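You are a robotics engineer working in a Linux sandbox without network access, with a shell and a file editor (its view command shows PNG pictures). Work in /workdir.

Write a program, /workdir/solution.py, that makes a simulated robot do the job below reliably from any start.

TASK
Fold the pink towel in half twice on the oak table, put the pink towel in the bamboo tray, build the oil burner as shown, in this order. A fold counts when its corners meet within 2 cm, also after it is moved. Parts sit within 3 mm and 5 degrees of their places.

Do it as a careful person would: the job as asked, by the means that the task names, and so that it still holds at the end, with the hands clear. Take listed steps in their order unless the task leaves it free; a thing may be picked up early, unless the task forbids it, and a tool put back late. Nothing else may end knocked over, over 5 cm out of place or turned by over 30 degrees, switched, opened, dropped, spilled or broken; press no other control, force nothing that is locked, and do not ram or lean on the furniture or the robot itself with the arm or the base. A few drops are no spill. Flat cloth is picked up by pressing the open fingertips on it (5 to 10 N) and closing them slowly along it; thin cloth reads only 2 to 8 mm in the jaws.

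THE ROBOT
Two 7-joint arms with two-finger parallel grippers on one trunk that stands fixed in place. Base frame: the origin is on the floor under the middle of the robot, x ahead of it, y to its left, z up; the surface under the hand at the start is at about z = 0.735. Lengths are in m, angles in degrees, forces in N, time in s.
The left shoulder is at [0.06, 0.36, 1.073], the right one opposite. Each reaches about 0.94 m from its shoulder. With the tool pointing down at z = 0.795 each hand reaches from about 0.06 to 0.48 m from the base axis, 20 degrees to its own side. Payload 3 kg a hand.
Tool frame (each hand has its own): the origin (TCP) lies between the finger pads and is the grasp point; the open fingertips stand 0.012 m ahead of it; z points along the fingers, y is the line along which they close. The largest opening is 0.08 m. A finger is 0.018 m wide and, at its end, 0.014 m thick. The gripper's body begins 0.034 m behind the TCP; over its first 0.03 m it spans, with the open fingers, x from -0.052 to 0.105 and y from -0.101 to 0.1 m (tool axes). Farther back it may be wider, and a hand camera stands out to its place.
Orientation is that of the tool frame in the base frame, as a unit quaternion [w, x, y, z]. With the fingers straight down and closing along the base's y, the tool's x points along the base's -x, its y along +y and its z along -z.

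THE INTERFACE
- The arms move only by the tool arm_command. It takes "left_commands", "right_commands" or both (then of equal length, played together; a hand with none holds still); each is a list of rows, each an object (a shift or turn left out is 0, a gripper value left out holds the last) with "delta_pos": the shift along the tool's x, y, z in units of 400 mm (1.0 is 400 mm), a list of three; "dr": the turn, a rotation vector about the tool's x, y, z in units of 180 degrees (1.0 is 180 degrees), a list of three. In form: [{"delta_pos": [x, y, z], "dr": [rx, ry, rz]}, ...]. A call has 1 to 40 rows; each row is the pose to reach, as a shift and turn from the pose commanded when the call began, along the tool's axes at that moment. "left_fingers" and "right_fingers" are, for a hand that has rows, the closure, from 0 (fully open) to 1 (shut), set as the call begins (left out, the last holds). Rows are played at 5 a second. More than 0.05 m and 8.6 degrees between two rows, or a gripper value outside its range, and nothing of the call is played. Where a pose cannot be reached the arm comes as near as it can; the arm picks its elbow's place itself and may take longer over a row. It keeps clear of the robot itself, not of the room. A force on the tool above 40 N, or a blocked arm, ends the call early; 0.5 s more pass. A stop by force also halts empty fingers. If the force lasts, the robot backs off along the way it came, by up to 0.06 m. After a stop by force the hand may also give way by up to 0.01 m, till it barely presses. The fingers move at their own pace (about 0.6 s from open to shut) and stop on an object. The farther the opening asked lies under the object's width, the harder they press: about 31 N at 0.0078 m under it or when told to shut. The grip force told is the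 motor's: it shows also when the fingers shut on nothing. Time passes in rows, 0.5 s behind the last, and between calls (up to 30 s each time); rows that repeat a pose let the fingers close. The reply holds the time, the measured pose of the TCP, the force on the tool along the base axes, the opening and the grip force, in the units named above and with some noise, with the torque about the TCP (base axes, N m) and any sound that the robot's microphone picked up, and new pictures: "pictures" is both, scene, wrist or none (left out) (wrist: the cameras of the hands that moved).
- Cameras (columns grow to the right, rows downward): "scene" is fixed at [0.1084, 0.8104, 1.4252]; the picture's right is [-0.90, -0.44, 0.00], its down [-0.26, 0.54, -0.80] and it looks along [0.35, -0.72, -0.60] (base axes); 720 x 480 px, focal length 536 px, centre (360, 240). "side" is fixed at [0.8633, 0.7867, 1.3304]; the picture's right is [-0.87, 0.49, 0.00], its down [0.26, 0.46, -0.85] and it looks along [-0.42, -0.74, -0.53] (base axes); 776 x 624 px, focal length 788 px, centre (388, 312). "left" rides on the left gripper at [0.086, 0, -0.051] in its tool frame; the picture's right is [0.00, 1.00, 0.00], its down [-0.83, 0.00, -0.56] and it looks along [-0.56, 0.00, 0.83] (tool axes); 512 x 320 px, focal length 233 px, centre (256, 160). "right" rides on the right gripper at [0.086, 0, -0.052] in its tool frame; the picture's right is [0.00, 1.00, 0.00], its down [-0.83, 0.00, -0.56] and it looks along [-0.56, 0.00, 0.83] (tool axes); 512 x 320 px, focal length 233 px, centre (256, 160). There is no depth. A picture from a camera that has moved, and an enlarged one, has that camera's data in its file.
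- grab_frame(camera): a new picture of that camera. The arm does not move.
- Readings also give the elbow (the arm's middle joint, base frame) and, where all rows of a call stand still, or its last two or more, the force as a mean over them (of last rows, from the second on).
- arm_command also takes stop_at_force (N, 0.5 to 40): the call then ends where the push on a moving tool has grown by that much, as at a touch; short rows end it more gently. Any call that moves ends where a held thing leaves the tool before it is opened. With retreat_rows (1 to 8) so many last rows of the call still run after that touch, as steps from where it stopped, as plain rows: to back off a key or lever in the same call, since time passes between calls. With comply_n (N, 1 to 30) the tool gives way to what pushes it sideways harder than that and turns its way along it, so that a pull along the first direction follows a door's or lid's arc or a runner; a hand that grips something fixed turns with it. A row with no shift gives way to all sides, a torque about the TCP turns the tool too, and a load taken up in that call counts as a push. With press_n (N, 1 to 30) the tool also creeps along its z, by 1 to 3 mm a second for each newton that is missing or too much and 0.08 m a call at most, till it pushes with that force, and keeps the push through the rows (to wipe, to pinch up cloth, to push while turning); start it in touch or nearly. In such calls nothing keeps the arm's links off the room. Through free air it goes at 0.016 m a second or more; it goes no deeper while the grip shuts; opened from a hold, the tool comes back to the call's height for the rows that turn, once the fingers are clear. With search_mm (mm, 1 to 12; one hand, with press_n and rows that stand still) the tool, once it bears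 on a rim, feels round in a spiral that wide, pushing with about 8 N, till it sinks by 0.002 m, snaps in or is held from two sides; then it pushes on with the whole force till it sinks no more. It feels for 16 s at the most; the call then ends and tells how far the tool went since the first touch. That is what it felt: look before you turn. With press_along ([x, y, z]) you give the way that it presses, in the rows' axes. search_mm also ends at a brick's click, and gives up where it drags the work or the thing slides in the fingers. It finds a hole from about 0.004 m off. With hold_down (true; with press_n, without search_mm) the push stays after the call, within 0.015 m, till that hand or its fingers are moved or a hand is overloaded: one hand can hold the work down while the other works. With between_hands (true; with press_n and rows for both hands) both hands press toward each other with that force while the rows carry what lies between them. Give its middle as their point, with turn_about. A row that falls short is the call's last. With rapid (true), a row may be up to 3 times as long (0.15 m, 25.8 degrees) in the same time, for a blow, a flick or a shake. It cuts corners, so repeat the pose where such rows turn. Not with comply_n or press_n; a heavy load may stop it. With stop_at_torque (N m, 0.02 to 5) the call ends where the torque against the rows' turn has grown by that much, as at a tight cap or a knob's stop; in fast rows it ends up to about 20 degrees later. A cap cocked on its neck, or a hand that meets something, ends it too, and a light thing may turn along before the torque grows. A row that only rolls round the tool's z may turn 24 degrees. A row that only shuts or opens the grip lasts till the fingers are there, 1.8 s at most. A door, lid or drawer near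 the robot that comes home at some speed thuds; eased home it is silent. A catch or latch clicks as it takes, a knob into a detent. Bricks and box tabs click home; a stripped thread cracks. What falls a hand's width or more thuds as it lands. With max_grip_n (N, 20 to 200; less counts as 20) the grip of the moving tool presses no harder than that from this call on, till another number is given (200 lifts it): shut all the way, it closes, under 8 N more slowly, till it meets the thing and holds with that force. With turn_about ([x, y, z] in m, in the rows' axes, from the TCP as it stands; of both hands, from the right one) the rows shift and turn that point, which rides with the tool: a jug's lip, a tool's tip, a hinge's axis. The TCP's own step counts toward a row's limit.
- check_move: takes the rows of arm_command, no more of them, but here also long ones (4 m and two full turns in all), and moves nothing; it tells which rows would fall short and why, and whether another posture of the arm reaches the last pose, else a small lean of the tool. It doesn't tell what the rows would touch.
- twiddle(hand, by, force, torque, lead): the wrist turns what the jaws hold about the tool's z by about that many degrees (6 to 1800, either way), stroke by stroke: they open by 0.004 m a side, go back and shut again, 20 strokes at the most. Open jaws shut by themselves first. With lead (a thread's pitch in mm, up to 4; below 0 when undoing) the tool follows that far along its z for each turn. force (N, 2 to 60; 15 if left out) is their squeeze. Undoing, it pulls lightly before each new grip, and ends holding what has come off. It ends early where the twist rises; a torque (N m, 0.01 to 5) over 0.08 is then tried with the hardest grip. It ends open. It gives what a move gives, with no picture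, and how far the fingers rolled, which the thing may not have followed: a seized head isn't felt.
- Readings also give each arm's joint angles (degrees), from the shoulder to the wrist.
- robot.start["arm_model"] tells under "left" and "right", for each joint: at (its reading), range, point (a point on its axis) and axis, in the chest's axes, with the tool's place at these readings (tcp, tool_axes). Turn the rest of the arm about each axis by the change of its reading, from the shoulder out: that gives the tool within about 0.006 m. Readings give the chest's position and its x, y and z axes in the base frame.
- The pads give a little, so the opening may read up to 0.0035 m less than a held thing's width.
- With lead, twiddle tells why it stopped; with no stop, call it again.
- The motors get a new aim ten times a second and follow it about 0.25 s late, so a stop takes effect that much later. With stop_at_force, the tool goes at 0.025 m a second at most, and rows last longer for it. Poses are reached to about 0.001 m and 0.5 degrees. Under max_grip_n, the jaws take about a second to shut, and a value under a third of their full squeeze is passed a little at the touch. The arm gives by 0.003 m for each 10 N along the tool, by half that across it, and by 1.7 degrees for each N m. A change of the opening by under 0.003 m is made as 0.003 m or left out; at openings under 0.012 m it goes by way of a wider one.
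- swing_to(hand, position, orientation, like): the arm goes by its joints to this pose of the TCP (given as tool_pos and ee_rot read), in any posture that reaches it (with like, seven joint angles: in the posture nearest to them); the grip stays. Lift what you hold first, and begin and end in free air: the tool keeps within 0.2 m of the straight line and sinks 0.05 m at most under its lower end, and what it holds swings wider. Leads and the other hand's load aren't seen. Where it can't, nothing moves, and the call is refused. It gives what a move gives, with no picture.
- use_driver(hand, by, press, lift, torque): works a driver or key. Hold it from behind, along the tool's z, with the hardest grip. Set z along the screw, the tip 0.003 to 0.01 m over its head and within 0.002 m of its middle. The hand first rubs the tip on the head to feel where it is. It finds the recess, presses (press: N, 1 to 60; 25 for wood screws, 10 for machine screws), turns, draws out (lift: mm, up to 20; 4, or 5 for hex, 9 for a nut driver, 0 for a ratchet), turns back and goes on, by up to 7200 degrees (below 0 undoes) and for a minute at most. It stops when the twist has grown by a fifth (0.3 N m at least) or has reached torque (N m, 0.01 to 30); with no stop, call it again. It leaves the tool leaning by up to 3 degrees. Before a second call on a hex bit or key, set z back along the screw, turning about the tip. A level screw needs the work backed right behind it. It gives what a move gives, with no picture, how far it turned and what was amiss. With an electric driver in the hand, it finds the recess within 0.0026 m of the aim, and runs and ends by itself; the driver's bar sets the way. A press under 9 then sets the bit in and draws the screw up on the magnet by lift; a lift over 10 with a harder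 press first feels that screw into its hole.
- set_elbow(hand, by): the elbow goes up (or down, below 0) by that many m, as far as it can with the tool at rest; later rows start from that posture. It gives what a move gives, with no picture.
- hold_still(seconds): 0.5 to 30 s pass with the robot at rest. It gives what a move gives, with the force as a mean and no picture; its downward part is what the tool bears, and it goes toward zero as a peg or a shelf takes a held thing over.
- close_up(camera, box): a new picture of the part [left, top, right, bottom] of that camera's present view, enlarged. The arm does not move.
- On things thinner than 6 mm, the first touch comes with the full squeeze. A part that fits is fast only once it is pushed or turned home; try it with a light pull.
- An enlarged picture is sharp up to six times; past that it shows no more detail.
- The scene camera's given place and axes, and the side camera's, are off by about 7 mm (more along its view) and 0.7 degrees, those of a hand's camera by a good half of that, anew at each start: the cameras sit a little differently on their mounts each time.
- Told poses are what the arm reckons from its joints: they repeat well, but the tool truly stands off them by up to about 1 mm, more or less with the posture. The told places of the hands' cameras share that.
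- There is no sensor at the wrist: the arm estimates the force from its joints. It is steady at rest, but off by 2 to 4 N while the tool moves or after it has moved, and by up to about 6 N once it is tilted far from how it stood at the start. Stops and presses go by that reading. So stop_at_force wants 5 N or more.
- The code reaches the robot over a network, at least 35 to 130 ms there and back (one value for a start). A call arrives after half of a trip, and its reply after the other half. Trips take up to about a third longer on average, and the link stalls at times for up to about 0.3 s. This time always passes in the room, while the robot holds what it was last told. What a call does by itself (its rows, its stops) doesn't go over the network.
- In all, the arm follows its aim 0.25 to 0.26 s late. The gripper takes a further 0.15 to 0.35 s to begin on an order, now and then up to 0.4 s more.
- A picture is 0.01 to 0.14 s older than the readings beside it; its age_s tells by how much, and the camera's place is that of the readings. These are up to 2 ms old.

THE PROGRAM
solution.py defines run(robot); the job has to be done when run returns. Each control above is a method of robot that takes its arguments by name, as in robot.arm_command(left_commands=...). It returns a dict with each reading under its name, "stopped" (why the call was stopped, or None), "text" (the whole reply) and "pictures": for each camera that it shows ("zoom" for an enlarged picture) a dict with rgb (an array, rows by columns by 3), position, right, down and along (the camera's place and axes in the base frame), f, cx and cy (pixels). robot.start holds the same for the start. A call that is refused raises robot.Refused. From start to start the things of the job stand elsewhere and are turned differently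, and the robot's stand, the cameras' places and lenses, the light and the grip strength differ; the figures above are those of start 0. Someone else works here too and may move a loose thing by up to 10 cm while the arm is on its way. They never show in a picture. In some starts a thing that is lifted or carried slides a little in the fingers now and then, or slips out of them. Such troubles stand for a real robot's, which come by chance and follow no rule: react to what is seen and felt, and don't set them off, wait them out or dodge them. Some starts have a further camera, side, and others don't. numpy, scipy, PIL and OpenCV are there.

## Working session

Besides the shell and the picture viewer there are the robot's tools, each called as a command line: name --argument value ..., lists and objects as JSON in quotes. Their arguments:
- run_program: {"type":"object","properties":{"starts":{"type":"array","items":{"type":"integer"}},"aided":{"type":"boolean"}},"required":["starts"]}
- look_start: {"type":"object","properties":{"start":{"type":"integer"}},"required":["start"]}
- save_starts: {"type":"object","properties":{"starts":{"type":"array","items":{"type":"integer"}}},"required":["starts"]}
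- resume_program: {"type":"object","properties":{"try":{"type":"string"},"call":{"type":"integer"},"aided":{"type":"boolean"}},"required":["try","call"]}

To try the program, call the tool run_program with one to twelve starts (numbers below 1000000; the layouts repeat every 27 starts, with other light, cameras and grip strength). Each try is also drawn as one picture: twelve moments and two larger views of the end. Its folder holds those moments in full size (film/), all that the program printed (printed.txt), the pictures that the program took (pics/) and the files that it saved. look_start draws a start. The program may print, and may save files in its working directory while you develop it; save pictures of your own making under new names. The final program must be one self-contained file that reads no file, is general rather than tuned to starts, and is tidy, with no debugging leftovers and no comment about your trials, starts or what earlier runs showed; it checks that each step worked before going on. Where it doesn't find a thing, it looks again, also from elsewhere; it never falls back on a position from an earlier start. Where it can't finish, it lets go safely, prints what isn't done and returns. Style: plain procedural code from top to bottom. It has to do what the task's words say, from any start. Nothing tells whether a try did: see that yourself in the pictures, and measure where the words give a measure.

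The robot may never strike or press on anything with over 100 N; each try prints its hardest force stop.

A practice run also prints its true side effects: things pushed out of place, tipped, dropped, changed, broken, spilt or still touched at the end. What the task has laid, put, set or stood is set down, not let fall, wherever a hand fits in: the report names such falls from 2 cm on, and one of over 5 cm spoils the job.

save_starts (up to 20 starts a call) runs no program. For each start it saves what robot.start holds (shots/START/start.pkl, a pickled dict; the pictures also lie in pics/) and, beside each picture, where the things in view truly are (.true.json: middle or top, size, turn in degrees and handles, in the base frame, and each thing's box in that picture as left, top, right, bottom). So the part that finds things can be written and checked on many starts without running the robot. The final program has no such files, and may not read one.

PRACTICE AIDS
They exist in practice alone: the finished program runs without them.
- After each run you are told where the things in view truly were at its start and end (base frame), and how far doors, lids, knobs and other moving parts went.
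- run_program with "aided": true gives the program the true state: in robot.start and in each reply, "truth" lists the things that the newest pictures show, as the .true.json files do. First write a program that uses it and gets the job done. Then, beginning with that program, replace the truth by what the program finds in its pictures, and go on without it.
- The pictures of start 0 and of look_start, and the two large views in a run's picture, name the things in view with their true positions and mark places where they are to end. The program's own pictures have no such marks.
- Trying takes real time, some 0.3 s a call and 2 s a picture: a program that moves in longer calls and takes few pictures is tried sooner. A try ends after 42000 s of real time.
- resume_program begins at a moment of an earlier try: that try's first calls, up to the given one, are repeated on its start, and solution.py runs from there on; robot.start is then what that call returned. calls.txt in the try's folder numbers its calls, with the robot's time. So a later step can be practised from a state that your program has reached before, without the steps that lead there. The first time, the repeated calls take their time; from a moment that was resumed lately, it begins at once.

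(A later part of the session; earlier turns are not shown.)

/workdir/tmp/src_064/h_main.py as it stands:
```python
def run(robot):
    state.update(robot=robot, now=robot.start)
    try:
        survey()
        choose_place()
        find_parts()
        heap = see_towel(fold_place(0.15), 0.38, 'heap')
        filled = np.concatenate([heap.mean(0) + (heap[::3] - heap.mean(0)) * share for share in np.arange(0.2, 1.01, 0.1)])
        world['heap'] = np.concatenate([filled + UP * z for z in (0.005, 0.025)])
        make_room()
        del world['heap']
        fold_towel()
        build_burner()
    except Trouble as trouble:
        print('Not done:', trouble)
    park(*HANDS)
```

```bash
cd /workdir; cat src/g_towel.py
```

```text
# ---------------------------------------------------------------- handling the towel

def choose_place():
    """Choose where the towel's near hem lies while it is folded: beside the bamboo tray, as near as the arms work with ease.

    Its left end comes a little nearer still if that keeps the fingers off the rim of the parts tray."""
    middle = world['bamboo'][0][1] + 0.128 + LONG / 2
    asides = np.abs([middle + SIDE[hand] * (LONG / 2 - INSET) - shoulder(hand)[1] for hand in HANDS])
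    ends = np.maximum(world['front'] + 0.025, 0.06 + np.sqrt(np.maximum(0, 0.335 ** 2 - asides ** 2)))
    left, right = np.maximum(ends, ends.max() - 0.045)
    left = next((x for x in left - np.arange(0, 0.025, 0.004)
                 if inside((x + 0.062, middle + LONG / 2 + 0.02), *world['tray'], 0.27, 0.22) < 0), left)
    world['place'] = np.array([(left + right) / 2, middle, TABLE]), bearing((LONG - 2 * INSET, right - left))


def fold_place(depth=0.0, aside=0.0, z=TABLE):
    """A point behind and to the left of the middle of that hem."""
    origin, yaw = world['place']
    return at(origin + depth * heading(yaw) + aside * heading(yaw + 90), z)


def see_towel(near, distance, name, z=TABLE + 0.003):
    """The towel's whole outline, looking from farther off or from elsewhere where need be."""
    for _ in range(4):
        edge, whole = towel_outline(look_at('right', near, distance, name, opening=0.08), z)
        if whole and signed_area(edge) > 0.16 * LONG * SHORT:
            return edge
        near = fold_place(0.15) if edge is None else edge.mean(0)
        distance = min(distance + 0.06, 0.48)
    if edge is None:
        raise Trouble('the towel was not found')
    return edge


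def across(direction, near_yaw):
    """The orientation, nearest to a yaw, in which the fingers close along a direction."""
    return down(near_yaw + (bearing(direction) - near_yaw) % 180 - 90)


def gripping(hands):
    return all(0.0015 < gap(hand) < 0.02 for hand in hands)


def marks_near(edge, p, reach=0.03):
    return edge[np.linalg.norm((edge - p)[:, :2], axis=1) < reach]


def outer_corner(edge, guess, *ways):
    """The corner that just holds the outline near a guess, between sides that run these two ways."""
    marks = [] if edge is None else marks_near(edge, guess, 0.045)
    return guess + sum(way * ((marks - guess) @ way).min() for way in ways) if len(marks) else guess


def outline_shift(hand, marks):
    """How far these marks of the towel's outline lie off in a close look; None if the outline is no longer there."""
    edge = towel_outline(snap(hand, 'hover'), marks[0, 2])[0]
    if edge is None:
        return None
    tree, shift = spatial.cKDTree(edge), np.zeros(3)
    for _ in range(15):
        misses, nearest = tree.query(marks + shift)
        shift = (edge[nearest] - marks).mean(0)
    note_shift(hand, shift, misses)  # DEV
    return shift if np.linalg.norm(shift) < 0.03 and np.median(misses) < 0.006 else None


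def press_on(hand, p, R, opening, force, marks=None):
    """Press the open fingers down at p, following the marks. False, with the hand in the air, if that can't be done."""
    if not travel({hand: (at(p, 0.81), R)}, 0.86, {hand: opening}, rest=1):
        return False
    shift = ORIGIN if marks is None else outline_shift(hand, marks)
    if shift is None:
        return False
    move({hand: (at(p + shift, 0.785), R)})
    move({hand: (p + shift + UP * 0.004, R)}, step=0.003, stop_at_force=8)
    stay([hand], 3, press_n=force)
    note_joints('', hand, 45)  # DEV
    if abs(state['now'][hand + '_joint angles'][4]) < 135:
        return True
    unwind(hand)
    return False


def shut_on_cloth(hand, force):
    """Shut the fingers, easing off the table if they jam on it. True if they hold cloth."""
    if not stay([hand], 1, {hand: 0}, press_n=force, max_grip_n=200):
        move({hand: (pose(hand)[0] + UP * 0.002, pose(hand)[1])}, openings={hand: 0}, rest=2)
    return gripping([hand])


def pinch_edge(hand, p, out, R, marks, opening, lean, rolls):
    """Take flat cloth by its edge at p: the inner finger pins it while the outer one scoops the edge up against it."""
    if not press_on(hand, at(p - (opening / 2 - 0.01) * out, 0.751), leaned(R, out, lean), opening, 8, marks):
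        return False
    stroke = (opening - 0.012) / (len(rolls) + 0.2)
    for roll in rolls:
        p, R = pose(hand)
        opening -= stroke
        shift = (UP * np.radians(roll) * opening - out * stroke) / 2
        play({hand: [(p + shift * share, leaned(R, out, -roll * share)) for share in (0.5, 1)]}, {hand: opening}, press_n=8)
    return shut_on_cloth(hand, 8)


def bite(hand, p, R, opening, marks):
    """Take a corner of cloth between fingers that stand on the table on both sides of it."""
    if not press_on(hand, at(p, 0.748), R, opening, 5, marks):
        return False
    for step in np.arange(opening - 0.015, 0.025, -0.015):
        stay([hand], 1, {hand: step}, press_n=5)
    return shut_on_cloth(hand, 5)


def gather(hand, p, R):
    """Pinch up a pleat of cloth between fingers that both stand on it, more firmly if they catch too little."""
    for opening, force in ((0.04, 5), (0.045, 7), (0.05, 9)):
        if not press_on(hand, at(p, 0.75), R, opening, force):
            break
        for share in (0.75, 0.5):
            stay([hand], 1, {hand: opening * share}, press_n=force)
        if shut_on_cloth(hand, force) and gap(hand) > 0.0025:
            return True
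        release([hand])
    return False


def release(hands, opening=0.05):
    if hands:
        stay(hands, 1, dict.fromkeys(hands, opening))
        rise(hands, 0.08)


def has_room(hand, p, R, points, opening=0.05):
    """Whether a hand can close at p without meeting anything but the towel."""
    return (on_table(p) and strain(hand, at(p, 0.79), R) < 0.01
            and all(clearance(p, R, opening * share, points) > 0.002 for share in (1, 0.5, 0)))


def plan_corner(hand, corner, flat, turn, points):
    """How a hand takes a corner: the inset of an edge pinch (0 for a bite) and the orientations for taking and holding it."""
    tip, hem, side = corner
    hold = down(turn - 90 * SIDE[hand])
    for inset in (INSET, 0.03, 0.04, 0) if flat else (0, INSET, 0.03):
        inward = hem if inset else unit(hem + side)
        take = across(np.cross(inward, UP), turn - 90 * SIDE[hand])
        p, opening = (tip + inset * hem + 0.01 * side, 0.04) if inset else (tip + INSET * inward, 0.05)
        if has_room(hand, at(p, 0.752), take, points, opening) and has_room(hand, at(p, 0.764), hold, points, 0.01):
            return corner, inset, take, hold
    return None


def plan_hem(edge, spread):
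    """A plan for each hand to take a corner of the likeliest hem that both have room for; none if there is no such hem."""
    points, pairs = obstacles(), hem_pairs(edge)
    if spread:
        pairs = sorted(((score - 3 * (edge[i, 0] + edge[j, 0]) / 2, i, j) for score, i, j in pairs
                        if apart(edge[i], edge[j]) > 0.345), reverse=True)
    for score, first, second in pairs:
        if score < pairs[0][0] - (1.0 if spread else 0.3):
            break
        (a, a_hem, a_side), (b, b_side, b_hem) = corner_at(edge, first), corner_at(edge, second)
        corners = sorted([(a, a_hem, a_side), (b, b_hem, b_side)], key=lambda corner: -corner[0][1])
        chord, plans = unit(corners[0][0] - corners[1][0]), {}
        for hand, (tip, hem, side) in zip(HANDS, corners):
            flat = spread and apart(a, b) > 0.38 and abs(hem @ chord) > 0.94 and abs(hem @ side) < 0.28
            plans[hand] = plan_corner(hand, (tip, hem, side), flat, bearing(chord) - 90, points)
        note_hem(score, a, b, plans, 0, 0)  # DEV
        if all(plans.values()) and apart(a, b) > 0.21:
            return plans
    return {}


def take_corner(hand, edge, plan):
    """Take a corner as planned, trying again if the fingers close on nothing."""
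    (tip, hem, side), inset, take, hold = plan
    marks, out = marks_near(edge, tip), -unit(side - (side @ hem) * hem)
    for depth in (0.018, 0.013, 0.028):
        if inset:
            taken = pinch_edge(hand, tip + inset * hem, out, take, marks, 0.04, 7, (0, 9, 8, 4))
        else:
            taken = bite(hand, tip + depth * unit(hem + side), take, 2 * depth + 0.018, marks)
        if taken:
            return inset or move({hand: (pose(hand)[0] + UP * 0.012, hold)})
        if pose(hand)[0][2] > 0.8:
            break
        release([hand])
    return False


def take_one(edge, indices, hands):
    """Take the first of these corners of an outline that one of these hands has room for."""
    points = obstacles()
    for index in indices:
        tip, ahead, behind = corner = corner_at(edge, index)
        inward = unit(ahead + behind)
        for hand in hands[::1 if tip[1] > fold_place()[1] else -1]:
            R = across(np.cross(inward, UP), -60 * SIDE[hand])
            if has_room(hand, at(tip + INSET * inward, 0.752), R, points):
                note_one(hand, tip, inward)  # DEV
                make_way(OTHER[hand])
                return take_corner(hand, edge, (corner, 0, R, R))
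    return False


def take_anywhere(edge, turn):
    """Take the towel's top layer, near a corner of its outline if there is room; each turn begins at another one.

    The first is the one where the layers of a folded towel end."""
    points, middle, contour = obstacles(), edge.mean(0), edge[:, :2].astype(np.float32)
    inward = heading(135 if inside(middle, *world['bamboo'], 0.284, 0.23) > 0 else 45)
    tips = sorted((edge[index] for index, _ in outline_corners(edge)), key=lambda p: p @ inward)
    spots = [p + 0.05 * unit(middle - p) for p in np.roll(tips, -turn, 0)]
    spots += [middle + share * (p - middle) for share in (0.6, 0.3, 0) for p in np.roll(edge, 70 * turn, 0)[::25]]
    for p in sorted(spots, key=lambda p: cv2.pointPolygonTest(contour, tuple(p[:2]), True) < 0.025):
        for hand in HANDS[::1 if p[1] > fold_place()[1] else -1]:
            for R in (down(-yaw * SIDE[hand]) for yaw in (45, 0, 90)):
                if has_room(hand, at(p, 0.756), R, points):
                    note_one(hand, p, UP)  # DEV
                    park(OTHER[hand])
                    return gather(hand, p, R)
    return False


def take_next(hand):
    """Take the corner that trails farthest from the other hand, which lets go first if it is in the way."""
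    other = OTHER[hand]
    edge = towel_outline(look_at(hand, fold_place(0.09, 0.1 * SIDE[hand] - 0.03), 0.3, 'tip', opening=0.08))[0]
    corners = [] if edge is None else outline_corners(edge)
    corners.sort(key=lambda corner: -SIDE[hand] * edge[corner[0], 1] - 0.06 * corner[1])
    indices = [index for index, _ in corners if apart(edge[index], pose(other)[0]) > 0.1][:1]
    if indices and apart(edge[indices[0]], pose(other)[0]) < 0.25:
        put_down(other)
    return take_one(edge, indices, [hand])


def both_hands(depth, half, z, aside=0.0):
    """Both hands over the folding place with the towel between them, this far behind its near edge."""
    return {hand: (fold_place(depth, aside + SIDE[hand] * half, z), down(world['place'][1] - 90 * SIDE[hand])) for hand in HANDS}


def hang_towel(widest):
    """Lift the towel, draw it straight between the hands and shake it out. Returns half their distance; 0 after a slip."""
    half = min(apart(pose('left')[0], pose('right')[0]) / 2, widest) - 0.008
    lifted = {hand: (at(pose(hand)[0], max(0.8, pose(hand)[0][2])), pose(hand)[1]) for hand in HANDS}
    if not (move(lifted, both_hands(0.1, half, 0.95), both_hands(0.1, half, 1.07), step=0.035) and gripping(HANDS)):
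        return 0
    raise_elbows(HANDS)
    taut = not move(both_hands(0.1, widest, 1.07), step=0.002, stop_at_force=5)
    note_grip('taut', 'left')  # DEV
    half = apart(pose('left')[0], pose('right')[0]) / 2 - 0.003 * taut
    move(*(both_hands(depth, half, 1.07) for depth in (0.14, 0.1, 0.06, 0.1) * 2), step=0.048, rest=5)
    return half if gripping(HANDS) else 0


def lowest_point(hand):
    """How high the towel that hangs from this hand ends, as the other hand's camera sees it."""
    view = snap(OTHER[hand], 'hang')
    eye, ways = view['position'], rays(view, pixel_grid(view)[towel_mask(view)])
    return (eye[2] + ways[:, 2] * apart(eye, pose(hand)[0]) / np.linalg.norm(ways[:, :2], axis=1)).min(initial=0.96)


def trail_towel(hand):
    """Let the towel hang from one hand and draw it sideways onto the table, so that its lowest corner trails."""
    other, depth, landing = OTHER[hand], 0.09, -0.03 - 0.1 * SIDE[hand]
    if gripping(HANDS):
        move(both_hands(0.1, 0.12, 1.1), step=0.035)
    stay([other], 1, {other: 0.08})
    park(other)
    p, R = pose(hand)
    top, hold = fold_place(depth, landing, 1.225), down(world['place'][1] - 90 * SIDE[hand])
    high = leaned(hold, shoulder(hand) - top, 25)
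    move({hand: (at(p, max(p[2], 0.82)), R)}, {hand: (at((p + top) / 2, max(p[2], 1.05)), hold)}, {hand: (top, high)}, step=0.03, rest=4)
    drop = max(0, lowest_point(hand) - TABLE - 0.025)
    note_low(hand, drop)  # DEV
    way = ((0, 1.225 - drop, high), (0.1, 1.175 - drop, high), (0.2, 1.125 - drop, hold), (0.37, 0.86 - drop / 4, hold))
    return move(*({hand: (fold_place(depth, landing + run * SIDE[hand], z), R)} for run, z, R in way), step=0.025) and gripping([hand])


def put_down(hand):
    """Lay the end of the trailing towel down on the folding place."""
    move({hand: (fold_place(0.14, -0.02 + 0.19 * SIDE[hand], 0.785), pose(hand)[1])}, step=0.02)
    release([hand])


def put_back():
    """Lay down on the table what the hands still hold."""
    holding = [hand for hand in HANDS if gripping([hand])]
    if holding and pose(holding[0])[0][2] > 0.87:
        holding = holding[:1]
        trail_towel(holding[0])
    if len(holding) == 1 and pose(holding[0])[0][2] > 0.8:
        park(OTHER[holding[0]])
        put_down(holding[0])
    elif holding:
        move({hand: (at(pose(hand)[0], 0.775), pose(hand)[1]) for hand in holding}, step=0.02)
    release([hand for hand in HANDS if gap(hand) < 0.02])


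def lay_down(half, aside, way):
    """Lay the hanging towel down along a way of depths and heights. Its end first skims along, so that it cannot tuck under."""
    return (move(*(both_hands(depth, half, 1.09, aside) for depth in (0, -0.05)), step=0.03, rest=3)
            and move(*(both_hands(depth, half, z, aside) for depth, z in way), step=0.02) and gripping(HANDS))


def lay_half(half, aside, lower):
    """Lay the lower half of the towel that hangs by a hem on the folding place."""
    way = ((-0.05, 1.03), (0, 1.016), (0.06, 1.005), (0.105, 0.972), (0.178, 0.921), (0.186, 0.875))
    return lay_down(half, aside, [(depth + lower * (depth <= 0) / 2, z - lower) for depth, z in way])


def farthest():
    """How far back the leaflet lets the hands lay the towel."""
    return np.clip(((leaflet_points() - fold_place()) @ heading(world['place'][1])).min() - 0.095, 0.186, 0.275)


def lay_diagonal(half):
    """Lay all of the towel that hangs by its diagonal on the folding place."""
    spare = farthest() - 0.186
    return lay_down(half, -0.02, ((-0.025, 0.995), (0.035 + spare / 3, 0.965), (0.08 + spare * 2 / 3, 0.925), (0.186 + spare, 0.785)))


def take_upper_tip(hand):
    """Two corners trail from the towel's diagonal. Take the one on this hand's side, unless it lies beneath the other.

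    The hem of the upper one runs on across the cloth, past the notch between the two."""
    view = look_at(hand, fold_place(0.09, 0.04 * SIDE[hand]), 0.27, 'tips', opening=0.08)
    edge = towel_outline(view)[0]
    corners = [] if edge is None else [index for index, _ in outline_corners(edge) if abs(edge[index, 1] - fold_place(0, -0.02)[1]) < 0.17]
    tips = sorted(corners, key=lambda index: apart(edge[index], fold_place(-0.2)))[:2]
    if len(tips) < 2:
        return False
    left, right = sorted(tips, key=lambda index: -edge[index, 1])
    run = np.roll(edge, -left, 0)[:(right - left) % len(edge) + 1]
    notch = run[np.argmax(np.cross(run - edge[left], edge[left] - edge[right])[:, 2])]
    image, shifts, tips = tones(view), shift_grid(0.003), dict(left=left, right=right)

    def hem_score(side):
        ways = [heading(yaw) for yaw in bearing(notch - edge[tips[side]]) + np.arange(-12, 13, 2)]
        return max(edge_score(view, image, line(notch + 0.015 * way, notch + 0.06 * way, 24), 1.5, shifts).max() for way in ways)

    note_tips(hand, hem_score('left'), hem_score('right'), edge[left], edge[right])  # DEV
    return (tips[hand] in sharp_corners(edge) and hem_score(hand) > max(0.25, hem_score(OTHER[hand]))
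            and take_one(edge, [tips[hand]], [hand]))


def find_hem(hand, free):
    """Get from any hold on the towel to its diagonal, by the corners that hang lowest, and from there to a long hem.

    free is the hand that first lets go of the diagonal. Returns half the hands' distance, or 0 if that fails."""
    half = 0
    for _ in range(8):
        diagonal = half > 0.205 and lay_diagonal(half)
        hand = hand if gripping([hand]) else OTHER[hand]
        if diagonal:
            release([free])
            hand = free = OTHER[free]
            taken = take_upper_tip(OTHER[hand])
        elif gripping([hand]):
            taken = trail_towel(hand) and take_next(OTHER[hand])
        else:
            break
        hand, half = OTHER[hand] if taken else hand, hang_towel(0.24) if gripping(HANDS) else 0
        if diagonal and 0.16 < half < 0.195:
            return half
    return 0


def free_corners():
    """The two corners of the hem that lies on the table, as the hands' cameras see them; None unless it lies flat."""
    corners = [corner_near(towel_outline(snap(hand, 'half'))[0], fold_place(0.01, SIDE[hand] * LONG / 2), 0.05)
               for hand in HANDS]
    note_half(corners)  # DEV
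    if any(corner is None for corner in corners) or abs(apart(corners[0][0], corners[1][0]) - LONG) > 0.012:
        return None
    return corners[0][0], corners[1][0]


def fold_over(half, aside, left, right):
    """Bring the held hem down on the one that lies on the table, let go and stroke it home."""
    along = unit(left - right)
    back = np.cross(along, UP)

    def hem(short, z, lean=0):
        middle = at((left + right) / 2, z) + (aside - 0.0085) * along + (short - 0.001) * back
        return {hand: (middle + SIDE[hand] * (half * along + 0.004 * back), leaned(across(back, -90 * SIDE[hand]), back, lean))
                for hand in HANDS}

    if not (move(hem(0.13, 0.862), hem(0.08, 0.815), hem(0.026, 0.772), step=0.02) and gripping(HANDS)):
        return False
    note_before(1)  # DEV
    move(hem(0.018, 0.77), hem(0.011, 0.768), step=0.008, openings=dict.fromkeys(HANDS, 0.032))
    move(hem(-0.03, 0.772), step=0.012)
    move(hem(-0.03, 0.8, 7), hem(-0.01, 0.83, 7), rest=1)
    note_after(1)  # DEV
    move(hem(0.03, 0.86))
    return True


def measures(edge, length, width):
    """Whether an outline is that of a neat rectangle of this size."""
    _, sides, fill = box_of(edge)
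    note_box(sides, fill)  # DEV
    return -0.015 < sides[0] - length < 0.018 + 0.042 * length and -0.015 < sides[1] - width < 0.024 and fill > 0.86


def take_towel(turn, method):
    """Look at the towel and hang it up by a long hem.

    A loose 'heap' is taken by two corners, 'laid' cloth by one unless it lies spread out, and 'layers' by the top one.
    Returns half the hands' distance, or 0 after a mishap, and their insets if both hold the hem flat."""
    edge = see_towel(fold_place(0.115), 0.4, 'spread')
    spread = signed_area(edge) > 0.62 * LONG * SHORT
    plans = plan_hem(edge, spread) if method == 'heap' or method == 'laid' and spread else {}
    layers = method == 'layers' or box_of(edge)[2] > 0.85 and not spread
    if plans:
        park('right')
        if all(take_corner(hand, edge, plans[hand]) for hand in HANDS):
            half = hang_towel(LONG / 2 - 0.005)
            insets = [plans[hand][1] for hand in HANDS]
            if half > 0.143 or pose('left')[0][2] < 0.86:
                return half, insets if all(insets) and 2 * half + sum(insets) > LONG - 0.016 else None
    elif layers or not take_one(edge, sharp_corners(edge), HANDS):
        take_anywhere(edge, turn)
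    hand = min(HANDS, key=gap)
    return find_hem(hand, 'left' if np.prod((pose(hand)[0] - edge.mean(0))[:2]) > 0 else 'right'), None


def fold_once(method):
    """Hang the towel up by a long hem; fold it if it hangs straight, else lay it out flat and take it anew.

    Returns where the right corner of the lower half was seen."""
    mishaps = 0
    for turn in range(14):
        half, insets = take_towel(turn, 'layers' if mishaps % 3 == 2 else method)
        aside, lower = ((insets[1] - insets[0]) / 2, 0) if insets else (0.004, 0.012)
        for _ in range(2 if insets else 1):
            laid = half and lay_half(half, aside, lower)
            corners = laid and insets and free_corners()
            if corners or not laid:
                break
        if corners and fold_over(half, aside, *corners):
            return corners[1]
        if laid and not corners:
            move(both_hands(min(farthest(), 0.23), half, 0.805, aside), step=0.025)
        method, mishaps = 'laid', 0 if laid else mishaps + 1
        put_back()
    raise Trouble('the towel could not be spread out and folded')


def fold_end(edge):
    """Take the strip by its left end, draw it clear of the bamboo tray and lay that end on the other one."""
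    hand = 'right'
    corner, _, _, left = box_of(edge)[0]
    along = unit(left - corner)
    back, R = np.cross(along, UP), across(along, 0)
    corner, left = outer_corner(edge, corner, back, along), outer_corner(edge, left, back, -along)

    def room(spot):
        within = inside(spot + np.linspace(-0.06, 0.021, 12)[:, None] * along, *world['tray'], 0.27, 0.22)
        return min(0.014, max(-within.max(), within.min() - 0.005))

    def end(short, z, behind=0.0):
        return {hand: (at(corner + (depth + behind) * back + short * along, z), R)}

    spot = max((edge[np.argmin(np.linalg.norm((edge - left - depth * back)[:, :2], axis=1))]
                for depth in (0.06, 0.065, 0.055, 0.07, 0.05, 0.075, 0.08, 0.045)), key=room)
    depth = (spot - left) @ back
    note_spot(depth, room(spot))  # DEV
    if not (pinch_edge(hand, spot, along, R, marks_near(edge, spot), 0.054, 10, (0, 8, 6, 2)) and gap(hand) > 0.0055):
        return False
    p, draw = pose(hand)[0], max(0, world['bamboo'][0][1] + 0.163 - corner[1]) * along
    corner = corner + draw
    if not (move({hand: (at(p, 0.772), R)}, {hand: (at(p + draw, 0.775), R)}, step=0.01)
            and move(end(0.3, 0.86), end(0.19, 0.915), step=0.025)
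            and move(end(0.12, 0.86), end(0.075, 0.81), step=0.02, rest=1) and gripping([hand])):
        return False
    guess = corner  # DEV
    corner = outer_corner(towel_outline(snap(hand, 'top'), TABLE + 0.01)[0], corner, back, along)
    note_top(corner, guess)  # DEV
    move(end(0.051, 0.784, 0.002), end(0.046, 0.782, 0.002), step=0.012)
    note_before(2)  # DEV
    stroke = ((0.036, 0.78), (0.016, 0.778), (-0.035, 0.782), (-0.045, 0.84))
    move(*(end(short, z, 0.002) for short, z in stroke), step=0.015, openings={hand: 0.04})
    return True


def fold_again(below):
    """Fold the strip in half. False if the first fold turns out untidy: askew, tucked under, or hiding the corner below."""
    back = heading(world['place'][1])
    for _ in range(3):
        edge = see_towel(fold_place(0.07), 0.3, 'strip', TABLE + 0.006)
        overhang = min((below - outer_corner(edge, below, back)) @ back, 2 * box_of(edge)[1][1] - SHORT)
        if not measures(edge, LONG, SHORT / 2) or signed_area(edge) < 1.003 * LONG * SHORT / 2 or overhang > 0.018:
            return False
        if fold_end(edge):
            return True
        release(['right'])
    return False


def corner_spread(view, guess, ways, level):
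    """How far apart the corners of the layers lie: the tips in the outline, and the top layer's corner within it."""
    edge = towel_outline(view, level + 0.008)[0]
    if edge is None or len(marks_near(edge, guess, 0.04)) == 0:
        return 1.0
    marks = marks_near(edge, guess, 0.04)
    tips = [marks[np.argmin(marks @ (a + 0.4 * b))] for a, b in (ways, ways[::-1])]
    tips += [p for p in edge[turning(edge, 2) > 55] if apart(p, tips[0]) < 0.045]
    start, image, shifts = at(tips[0], level + 0.019), tones(view), shift_grid(0.025) + 0.013 * sum(ways)
    scores = np.min([np.max([edge_score(view, image, line(start + 0.002 * heading(yaw), start + 0.025 * heading(yaw), 16), 1.5, shifts)
                             for yaw in bearing(way) + np.arange(-20, 21, 4)], 0) for way in ways], 0).reshape(51, 51)
    wedges = shifts[((scores == ndimage.maximum_filter(scores, 7)) & (scores >= min(0.55, 0.8 * scores.max()))).ravel(), 0]
    tips.append(start + wedges[np.argmax(wedges @ sum(ways))])
    spread = max(apart(a, b) for a in tips for b in tips)
    note_spread(spread)  # DEV
    return spread


def draw_into_tray(hand, inward):
    """Draw the folded towel into the tray by its corner, so that it trails round to fit, and lower that corner."""
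    p, centre = at(pose(hand)[0], 0.782), world['bamboo'][0]
    stops = [(p + 0.135 * (inward - heading(yaw)), down(yaw)) for yaw in np.linspace(bearing(inward), max(105, bearing(inward)), 5)]
    way = ((-0.015, 0.08, 110), (-0.01, 0.03, 115), (0.003, -0.018, 125), (0.028, -0.05, 135), (0.078, -0.055, 145))
    stops += [(at(centre + (x, y, 0), 0.785), down(yaw)) for x, y, yaw in way if centre[1] + y < p[1] or yaw == 145]
    move(*({hand: stop} for stop in stops), step=0.012)
    p, R = pose(hand)
    move({hand: (at(p, min(p[2], 0.76)), R)}, step=0.008)


def put_in_tray(limit):
    """Put the folded towel in the tray by the corner where its four layers end. False if they lie over limit apart."""
    hand, corner, near = 'right', fold_place(0, -LONG / 2), fold_place(0.05, -0.07)
    find_bamboo()
    for depth in (0.031, 0.027, 0.033, 0.03, 0.028, 0.031, 0.029):
        edge = see_towel(near, 0.3, 'packet', TABLE + 0.014)
        if not measures(edge, LONG / 2, SHORT / 2):
            return False
        box = box_of(edge)[0]
        nearest = np.argmin(np.linalg.norm((box - corner)[:, :2], axis=1))
        ways = [unit(box[(nearest + way) % 4] - box[nearest]) for way in (1, -1)]
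        corner, inward = outer_corner(edge, box[nearest], *ways), unit(sum(ways))
        p, R = corner + depth * inward, down(bearing(inward))
        travel({hand: (at(p, 0.82), R)}, 0.86, {hand: 0.08}, rest=1)
        in_tray = inside(edge, *world['bamboo'], 0.284, 0.23).min() > -0.004
        spread = corner_spread(snap(hand, 'corner'), corner, ways, TABLE + 0.004 * in_tray)
        if in_tray or spread > limit + 0.003:
            return spread < limit
        if bite(hand, p, R, 0.08, marks_near(edge, corner)) and gap(hand) > 0.0075:
            draw_into_tray(hand, inward)
            corner, near = pose(hand)[0], world['bamboo'][0]
        release([hand], 0.08)
    return False


def fold_towel():
    """Fold the towel twice and put it in the tray, measuring it after each step; if it is untidy, start afresh."""
    for attempt in range(10):
        corner = fold_once('layers' if attempt else 'heap')
        if fold_again(corner) and put_in_tray(0.0205 + 0.0005 * attempt):
            return
    raise Trouble('the towel does not lie neatly folded in the tray')
```

```bash
cd /workdir; cat src/h_main.py; cat dev/final.py; cat dev/full.sh; cat dev/hooks.py; wc src/*
```

```text
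# ---------------------------------------------------------------- the job

def prepare():
    """Find everything on the table and clear the place for folding."""
    survey()
    find_parts()
    choose_place()
    edge = see_towel(fold_place(0.15), 0.38, 'heap')
    heap = np.concatenate([edge.mean(0) + (edge[::3] - edge.mean(0)) * share for share in np.arange(0.2, 1.01, 0.1)])
    world['heap'] = np.concatenate([heap + UP * z for z in (0.005, 0.025)])
    make_room()
    del world['heap']


def run(robot):
    state.update(robot=robot, now=robot.start)
    to_do = ['folding the towel and putting it in the tray', 'building the oil burner']
    try:
        prepare()
        fold_towel()
        to_do.pop(0)
        build_burner()
    except (Trouble, robot.Refused) as trouble:
        print('Not done: ' + '; '.join(to_do) + '. Reason:', trouble)
        for hand in HANDS:
            let_go(hand)
    park(*HANDS)
# build the final solution.py from src
import re,glob,ast
s=''.join(open(f).read() for f in sorted(glob.glob('/workdir/src/[a-h]_*.py')))
s=''.join(l for l in s.splitlines(True) if not l.rstrip().endswith('# DEV'))
s=s.replace("def snap(hand, name=''):","def snap(hand):").replace("distance, name='', ","distance, ").replace("distance, name, ","distance, ").replace("snap(hand, name)","snap(hand)")
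s=re.sub(r"(snap\((?:hand|'left'|'right')), '[a-z ]+'(?: \+ kind)?\)",r"\1)",s)
s=re.sub(r", '(?:spread|heap|strip|packet|tip|tips|base|bamboo)'(?=[,)])",lambda m:m[0],s)
s=re.sub(r"((?:look_at|see_towel)\(.*?, 0\.\d+), '[a-z]+'",r"\1",s)
s=re.sub(r"\n{4,}","\n\n\n",s).rstrip()+'\n'
ast.parse(s); open('/workdir/tmp/final.py','w').write(s); print(s.count('\n'),'lines')
#!/bin/bash
cd /workdir; dev/mk.sh src/[b-h]_*.py dev/layouts.py dev/hooks.py "$@"
PICS=[]
def keep(name,hand,view):
    r=state.get('last',{}); v=dict(view,hand=hand); v['png']=cv2.imencode('.png',v.pop('rgb'))[1].tobytes()
    PICS.append((name,v,r.get('truth'),{k:x for k,x in state['now'].items() if k not in('pictures','truth','text','arm_model')},dict(state.get('lay',{}),call=state.get('calls'),world={k:x for k,x in copy.deepcopy(world).items() if k!='heap'})))
    if name in('spread','strip','packet','tray','half','top'):
        t=truth('pink towel')
        if t:
            c=np.array(t[0]['own_corners']); state['c']=c
            if name=='strip':
                l=np.argsort(c[:,1]); r=sorted(l[:2],key=lambda k:c[k,2]); l=sorted(l[2:],key=lambda k:-c[k,2]); state['roles']=o=r+l; q=np.array([rel(p) for p in c])
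                print(f"@{state['calls']} STRIP L {mm(q[o[2]]-q[o[3]])} R {mm(q[o[1]]-q[o[0]])}")
            elif name in('packet','tray'):
                o=state.get('roles',np.argsort(c[:,2])); off=(t[0]['centre']-world['bamboo'][0])[:2]; tr=abs(off[1])<.1
                q=np.array([(p[1],-p[0]) if tr else rel(p) for p in c])[o]
                print(f"@{state['calls']} {'TRAY' if tr else 'PACKET'} spread {mm([max(apart(p,q) for p in c for q in c)])} z{mm([np.ptp(c[:,2])])}:",' '.join(mm(p-q[0]) for p in q[1:]),'| at',mm(off))
            elif name=='spread': print(f"@{state['calls']} t={state['now']['t']} spread: open {t[0]['lies_open']}",' '.join(mm(rel(p)) for p in c))
def dump(): pickle.dump(PICS,open('pics.pkl','wb'))
def truth(name=None): return [x for x in state.get('last',{}).get('truth') or [] if name in (None,x['name'])]
_call=call
def call(name,**a):
    state['calls']=state.get('calls',0)+1; r=_call(name,**a)
    if r.get('pictures'): state['last']=r
    return r
def lay(name): return [t for t in LAYOUTS[state['lay']['n']] if t['name']==name]
def guess_layout(T):
    return min(LAYOUTS,key=lambda s:sum(min([apart(t.get('centre',t.get('top')),u.get('centre',u.get('top'))) for u in LAYOUTS[s] if u['name']==t['name']] or [0]) for t in T))
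def note_survey(*sc):
    o=f'survey {np.round(sc,2)}'
    if 'lay' in state:
        b=lay('bamboo tray')[0]; b=np.array(b.get('top') or b['centre']); o+=f" layout {state['lay']['n']} table {mm([world['front']-b[0]+.2,world['middle']-b[1]-.345])} bamboo {mm((world['bamboo'][0]-b)[:2])}"
        for t in lay('oil burner leaflet'): o+=f" leaflet {mm((world['leaflet'][0]-t['centre']+.0965*heading(t['yaw']+90))[:2])}"
    print(o)
def note_parts(sc): print(f"@{state['calls']} parts",np.round(sc,2))
def near_true(kind,p):
    c=[t for t in truth() if KIND.get(t['name'])==kind]
    return min(c,key=lambda t:apart(t['centre'],p)) if c else None
def note_fit(tag,kind,foot,score,seat=None):
    t=near_true(kind,foot); e=apart(foot,t['centre']) if t else 0
    if seat is not None:
        B=truth('burner base'); o=''
        if t and B: o=f" true: tilt {t['tilt']} foot {t['foot_top_z'][0]} r {mm([apart(t['centre'],B[0]['centre'])])}"
        print(f"  {kind} seat off {mm1([apart(foot,seat)])} q {score:.2f}"+o)
    elif score<.5 or e>.0025: print(f"  {tag} {kind} q {score:.2f} err {mm1([e])}",t and t['tilt'])
def note_plan(part,plan): print(f"@{state['calls']} {part['kind']} {plan[0][0]} yaws {yaw_of(plan[0],plan[1]):.0f},{yaw_of(plan[0],plan[2]):.0f} pitch {np.degrees(np.arcsin(plan[1][2,0])):.0f}",end=' ')
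def note_depth(hand,p): print('dz',mm1([pose(hand)[0][2]-p[2]]),end=' ')
def note_base(c,yaw,score):
    B=truth('burner base'); print(f"[base {score:.2f} {mm1([apart(c,B[0]['centre'])]) if B else ''}]",end='')
def note_grip(tag,h): print(f"  @{state['calls']} taut {mm([apart(pose('left')[0],pose('right')[0])])} gaps {mm1([gap(h) for h in HANDS])}" if tag=='taut' else f"@{state['calls']} {tag} gap {mm1([gap(h)])} z {mm(pose(h)[0][2:])}")
def note_shift(h,s,m): print(f"  {h[0]} shift {mm(s[:2])} ({mm1([np.median(m)])})",end=' ')
def note_hem(score,a,b,plans,qa,qb): print(f"  hem {score:.2f} {mm(rel(a))} {mm(rel(b))} len {mm([apart(a,b)])} q {qa:.2f} {qb:.2f} {''.join('-' if not p else 'B' if not p[1] else 'P' if p[1]<.025 else 'Q' for p in plans.values())}")
def note_one(h,tip,inward):
    t=truth('pink towel'); print(f"  @{state['calls']} one {h[0]} {mm(rel(tip))} dir {bearing(inward):.0f}",t and 'true '+mm([min(apart(tip,c) for c in t[0]['own_corners'])]))
def note_half(cs):
    c=state.get('c'); print('  half',[None if k is None else mm(rel(k[0]))+('' if c is None else ' err '+mm((k[0]-min(c,key=lambda p:np.linalg.norm(p-k[0])))[:2])) for k in cs])
def note_tips(h,l,r,a,b):
    t=truth('pink towel'); z=t and [min(t[0]['own_corners'],key=lambda c:apart(c,p)) for p in(a,b)]
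    print(f'  tips {h[0]}:{l:.2f},{r:.2f}',z and mm([apart(z[0],a),apart(z[1],b)]))
def note_miss(ends): print(f"  @{state['calls']} MISS {miss(ends):.1f}",*(mm(pose(h)[0]-e[0]) for h,e in ends.items()))
def note_before(k):
    for h in HANDS[k-1:]: snap(h,'before%d'%k)
    t=truth('pink towel')
    if t:
        c=np.array(t[0]['own_corners']); q=np.array([rel(p) for p in c])
        if k==1:
            l=np.argsort(c[:,1]); o=sorted(l[:2],key=lambda k:c[k,2])+sorted(l[2:],key=lambda k:-c[k,2])
            print(f"@{state['calls']} BEFORE L {mm(q[o[2]]-q[o[3]])},{mm([c[o[2],2]-TABLE])} R {mm(q[o[1]]-q[o[0]])},{mm([c[o[1],2]-TABLE])}")
        else:
            o=state['roles']; print(f"@{state['calls']} BEFORE",*(f'{mm(q[j]-q[o[0]])},{mm([c[j,2]-TABLE])}' for j in o[1:]),'hand',mm(np.array(rel(pose('right')[0]))-q[o[0]]))
def note_after(k):
    for h in HANDS[k>1:]: snap(h,'after%d'%k)
def note_box(sides,fill): print(f'  box {mm(sides)} fill {fill:.2f}')
def note_spot(d,r): print(f'  spot D {mm([d])} room {mm([r])}',end='')
def note_top(s,c):
    t=truth('pink towel'); o=''
    if t and 'roles' in state: b=np.array(rel(t[0]['own_corners'][state['roles'][0]])); o=f" ref-BR {mm(rel(s)-b)} BR {mm(b)}"
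    print('  top',mm(np.subtract(rel(s),rel(c)))+o)
def note_joints(t,h,over=0):
    j=state['now'][h+'_joint angles']
    if abs(j[4])>=over: print(f"  {t} {h[0]} {np.round(j).astype(int).tolist()}",end='\n' if 'to' in t else ' ')
def rel(p): o,y=world['place']; return [(np.array(p)-o)@heading(y),(np.array(p)-o)@heading(y+90)]
def note_spread(x):
    t=truth('pink towel'); c=t and t[0]['own_corners']; print('  est',mm([x]),'true',c and mm([max(apart(p,q) for p in c for q in c)]))
def note_bamboo(c,yaw,q): print(f"  bamboo {mm((c-world['bamboo'][0])[:2])} {yaw-world['bamboo'][1]:.0f} q {q:.2f}")
_shut=shut_on_cloth
def shut_on_cloth(h,f):
    r=_shut(h,f); note_grip({'bite':'bite','pinch_edge':'edge','gather':'gather'}[__import__('sys')._getframe(1).f_code.co_name],h); return r
CAP=2200
OP2=.05
def experiment(*a): return False
class Cap(Exception): pass
_snap=snap
def snap(h,name=''):
    if state['now']['t']>CAP and name in('spread','tip','base','parts','strip'): raise Cap()
    return _snap(h,name)
_run=run
def run(robot):
    if robot.start.get('truth'): state['lay']={'n':guess_layout(robot.start['truth'])}
    try: _run(robot)
    except Cap: print('NOTE cap')
    except Exception: print(traceback.format_exc())
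    finally: print('END t',state['now']['t'],'calls',state.get('calls')); dump()
def note_low(h,drop):
    t=truth('pink towel'); print(f"ACT d{mm([drop])}/{t and mm([min(c[2] for c in t[0]['own_corners'])-.76])}")
   38   182  1255 src/a_head.py
  312  1726 13250 src/b_motion.py
  164  1015  7830 src/c_see.py
  202  1206  9493 src/d_fit.py
  141   840  6971 src/e_survey.py
  214  1295  9775 src/f_parts.py
  562  3776 27617 src/g_towel.py
   27   100   929 src/h_main.py
 1660 10140 77120 total
```

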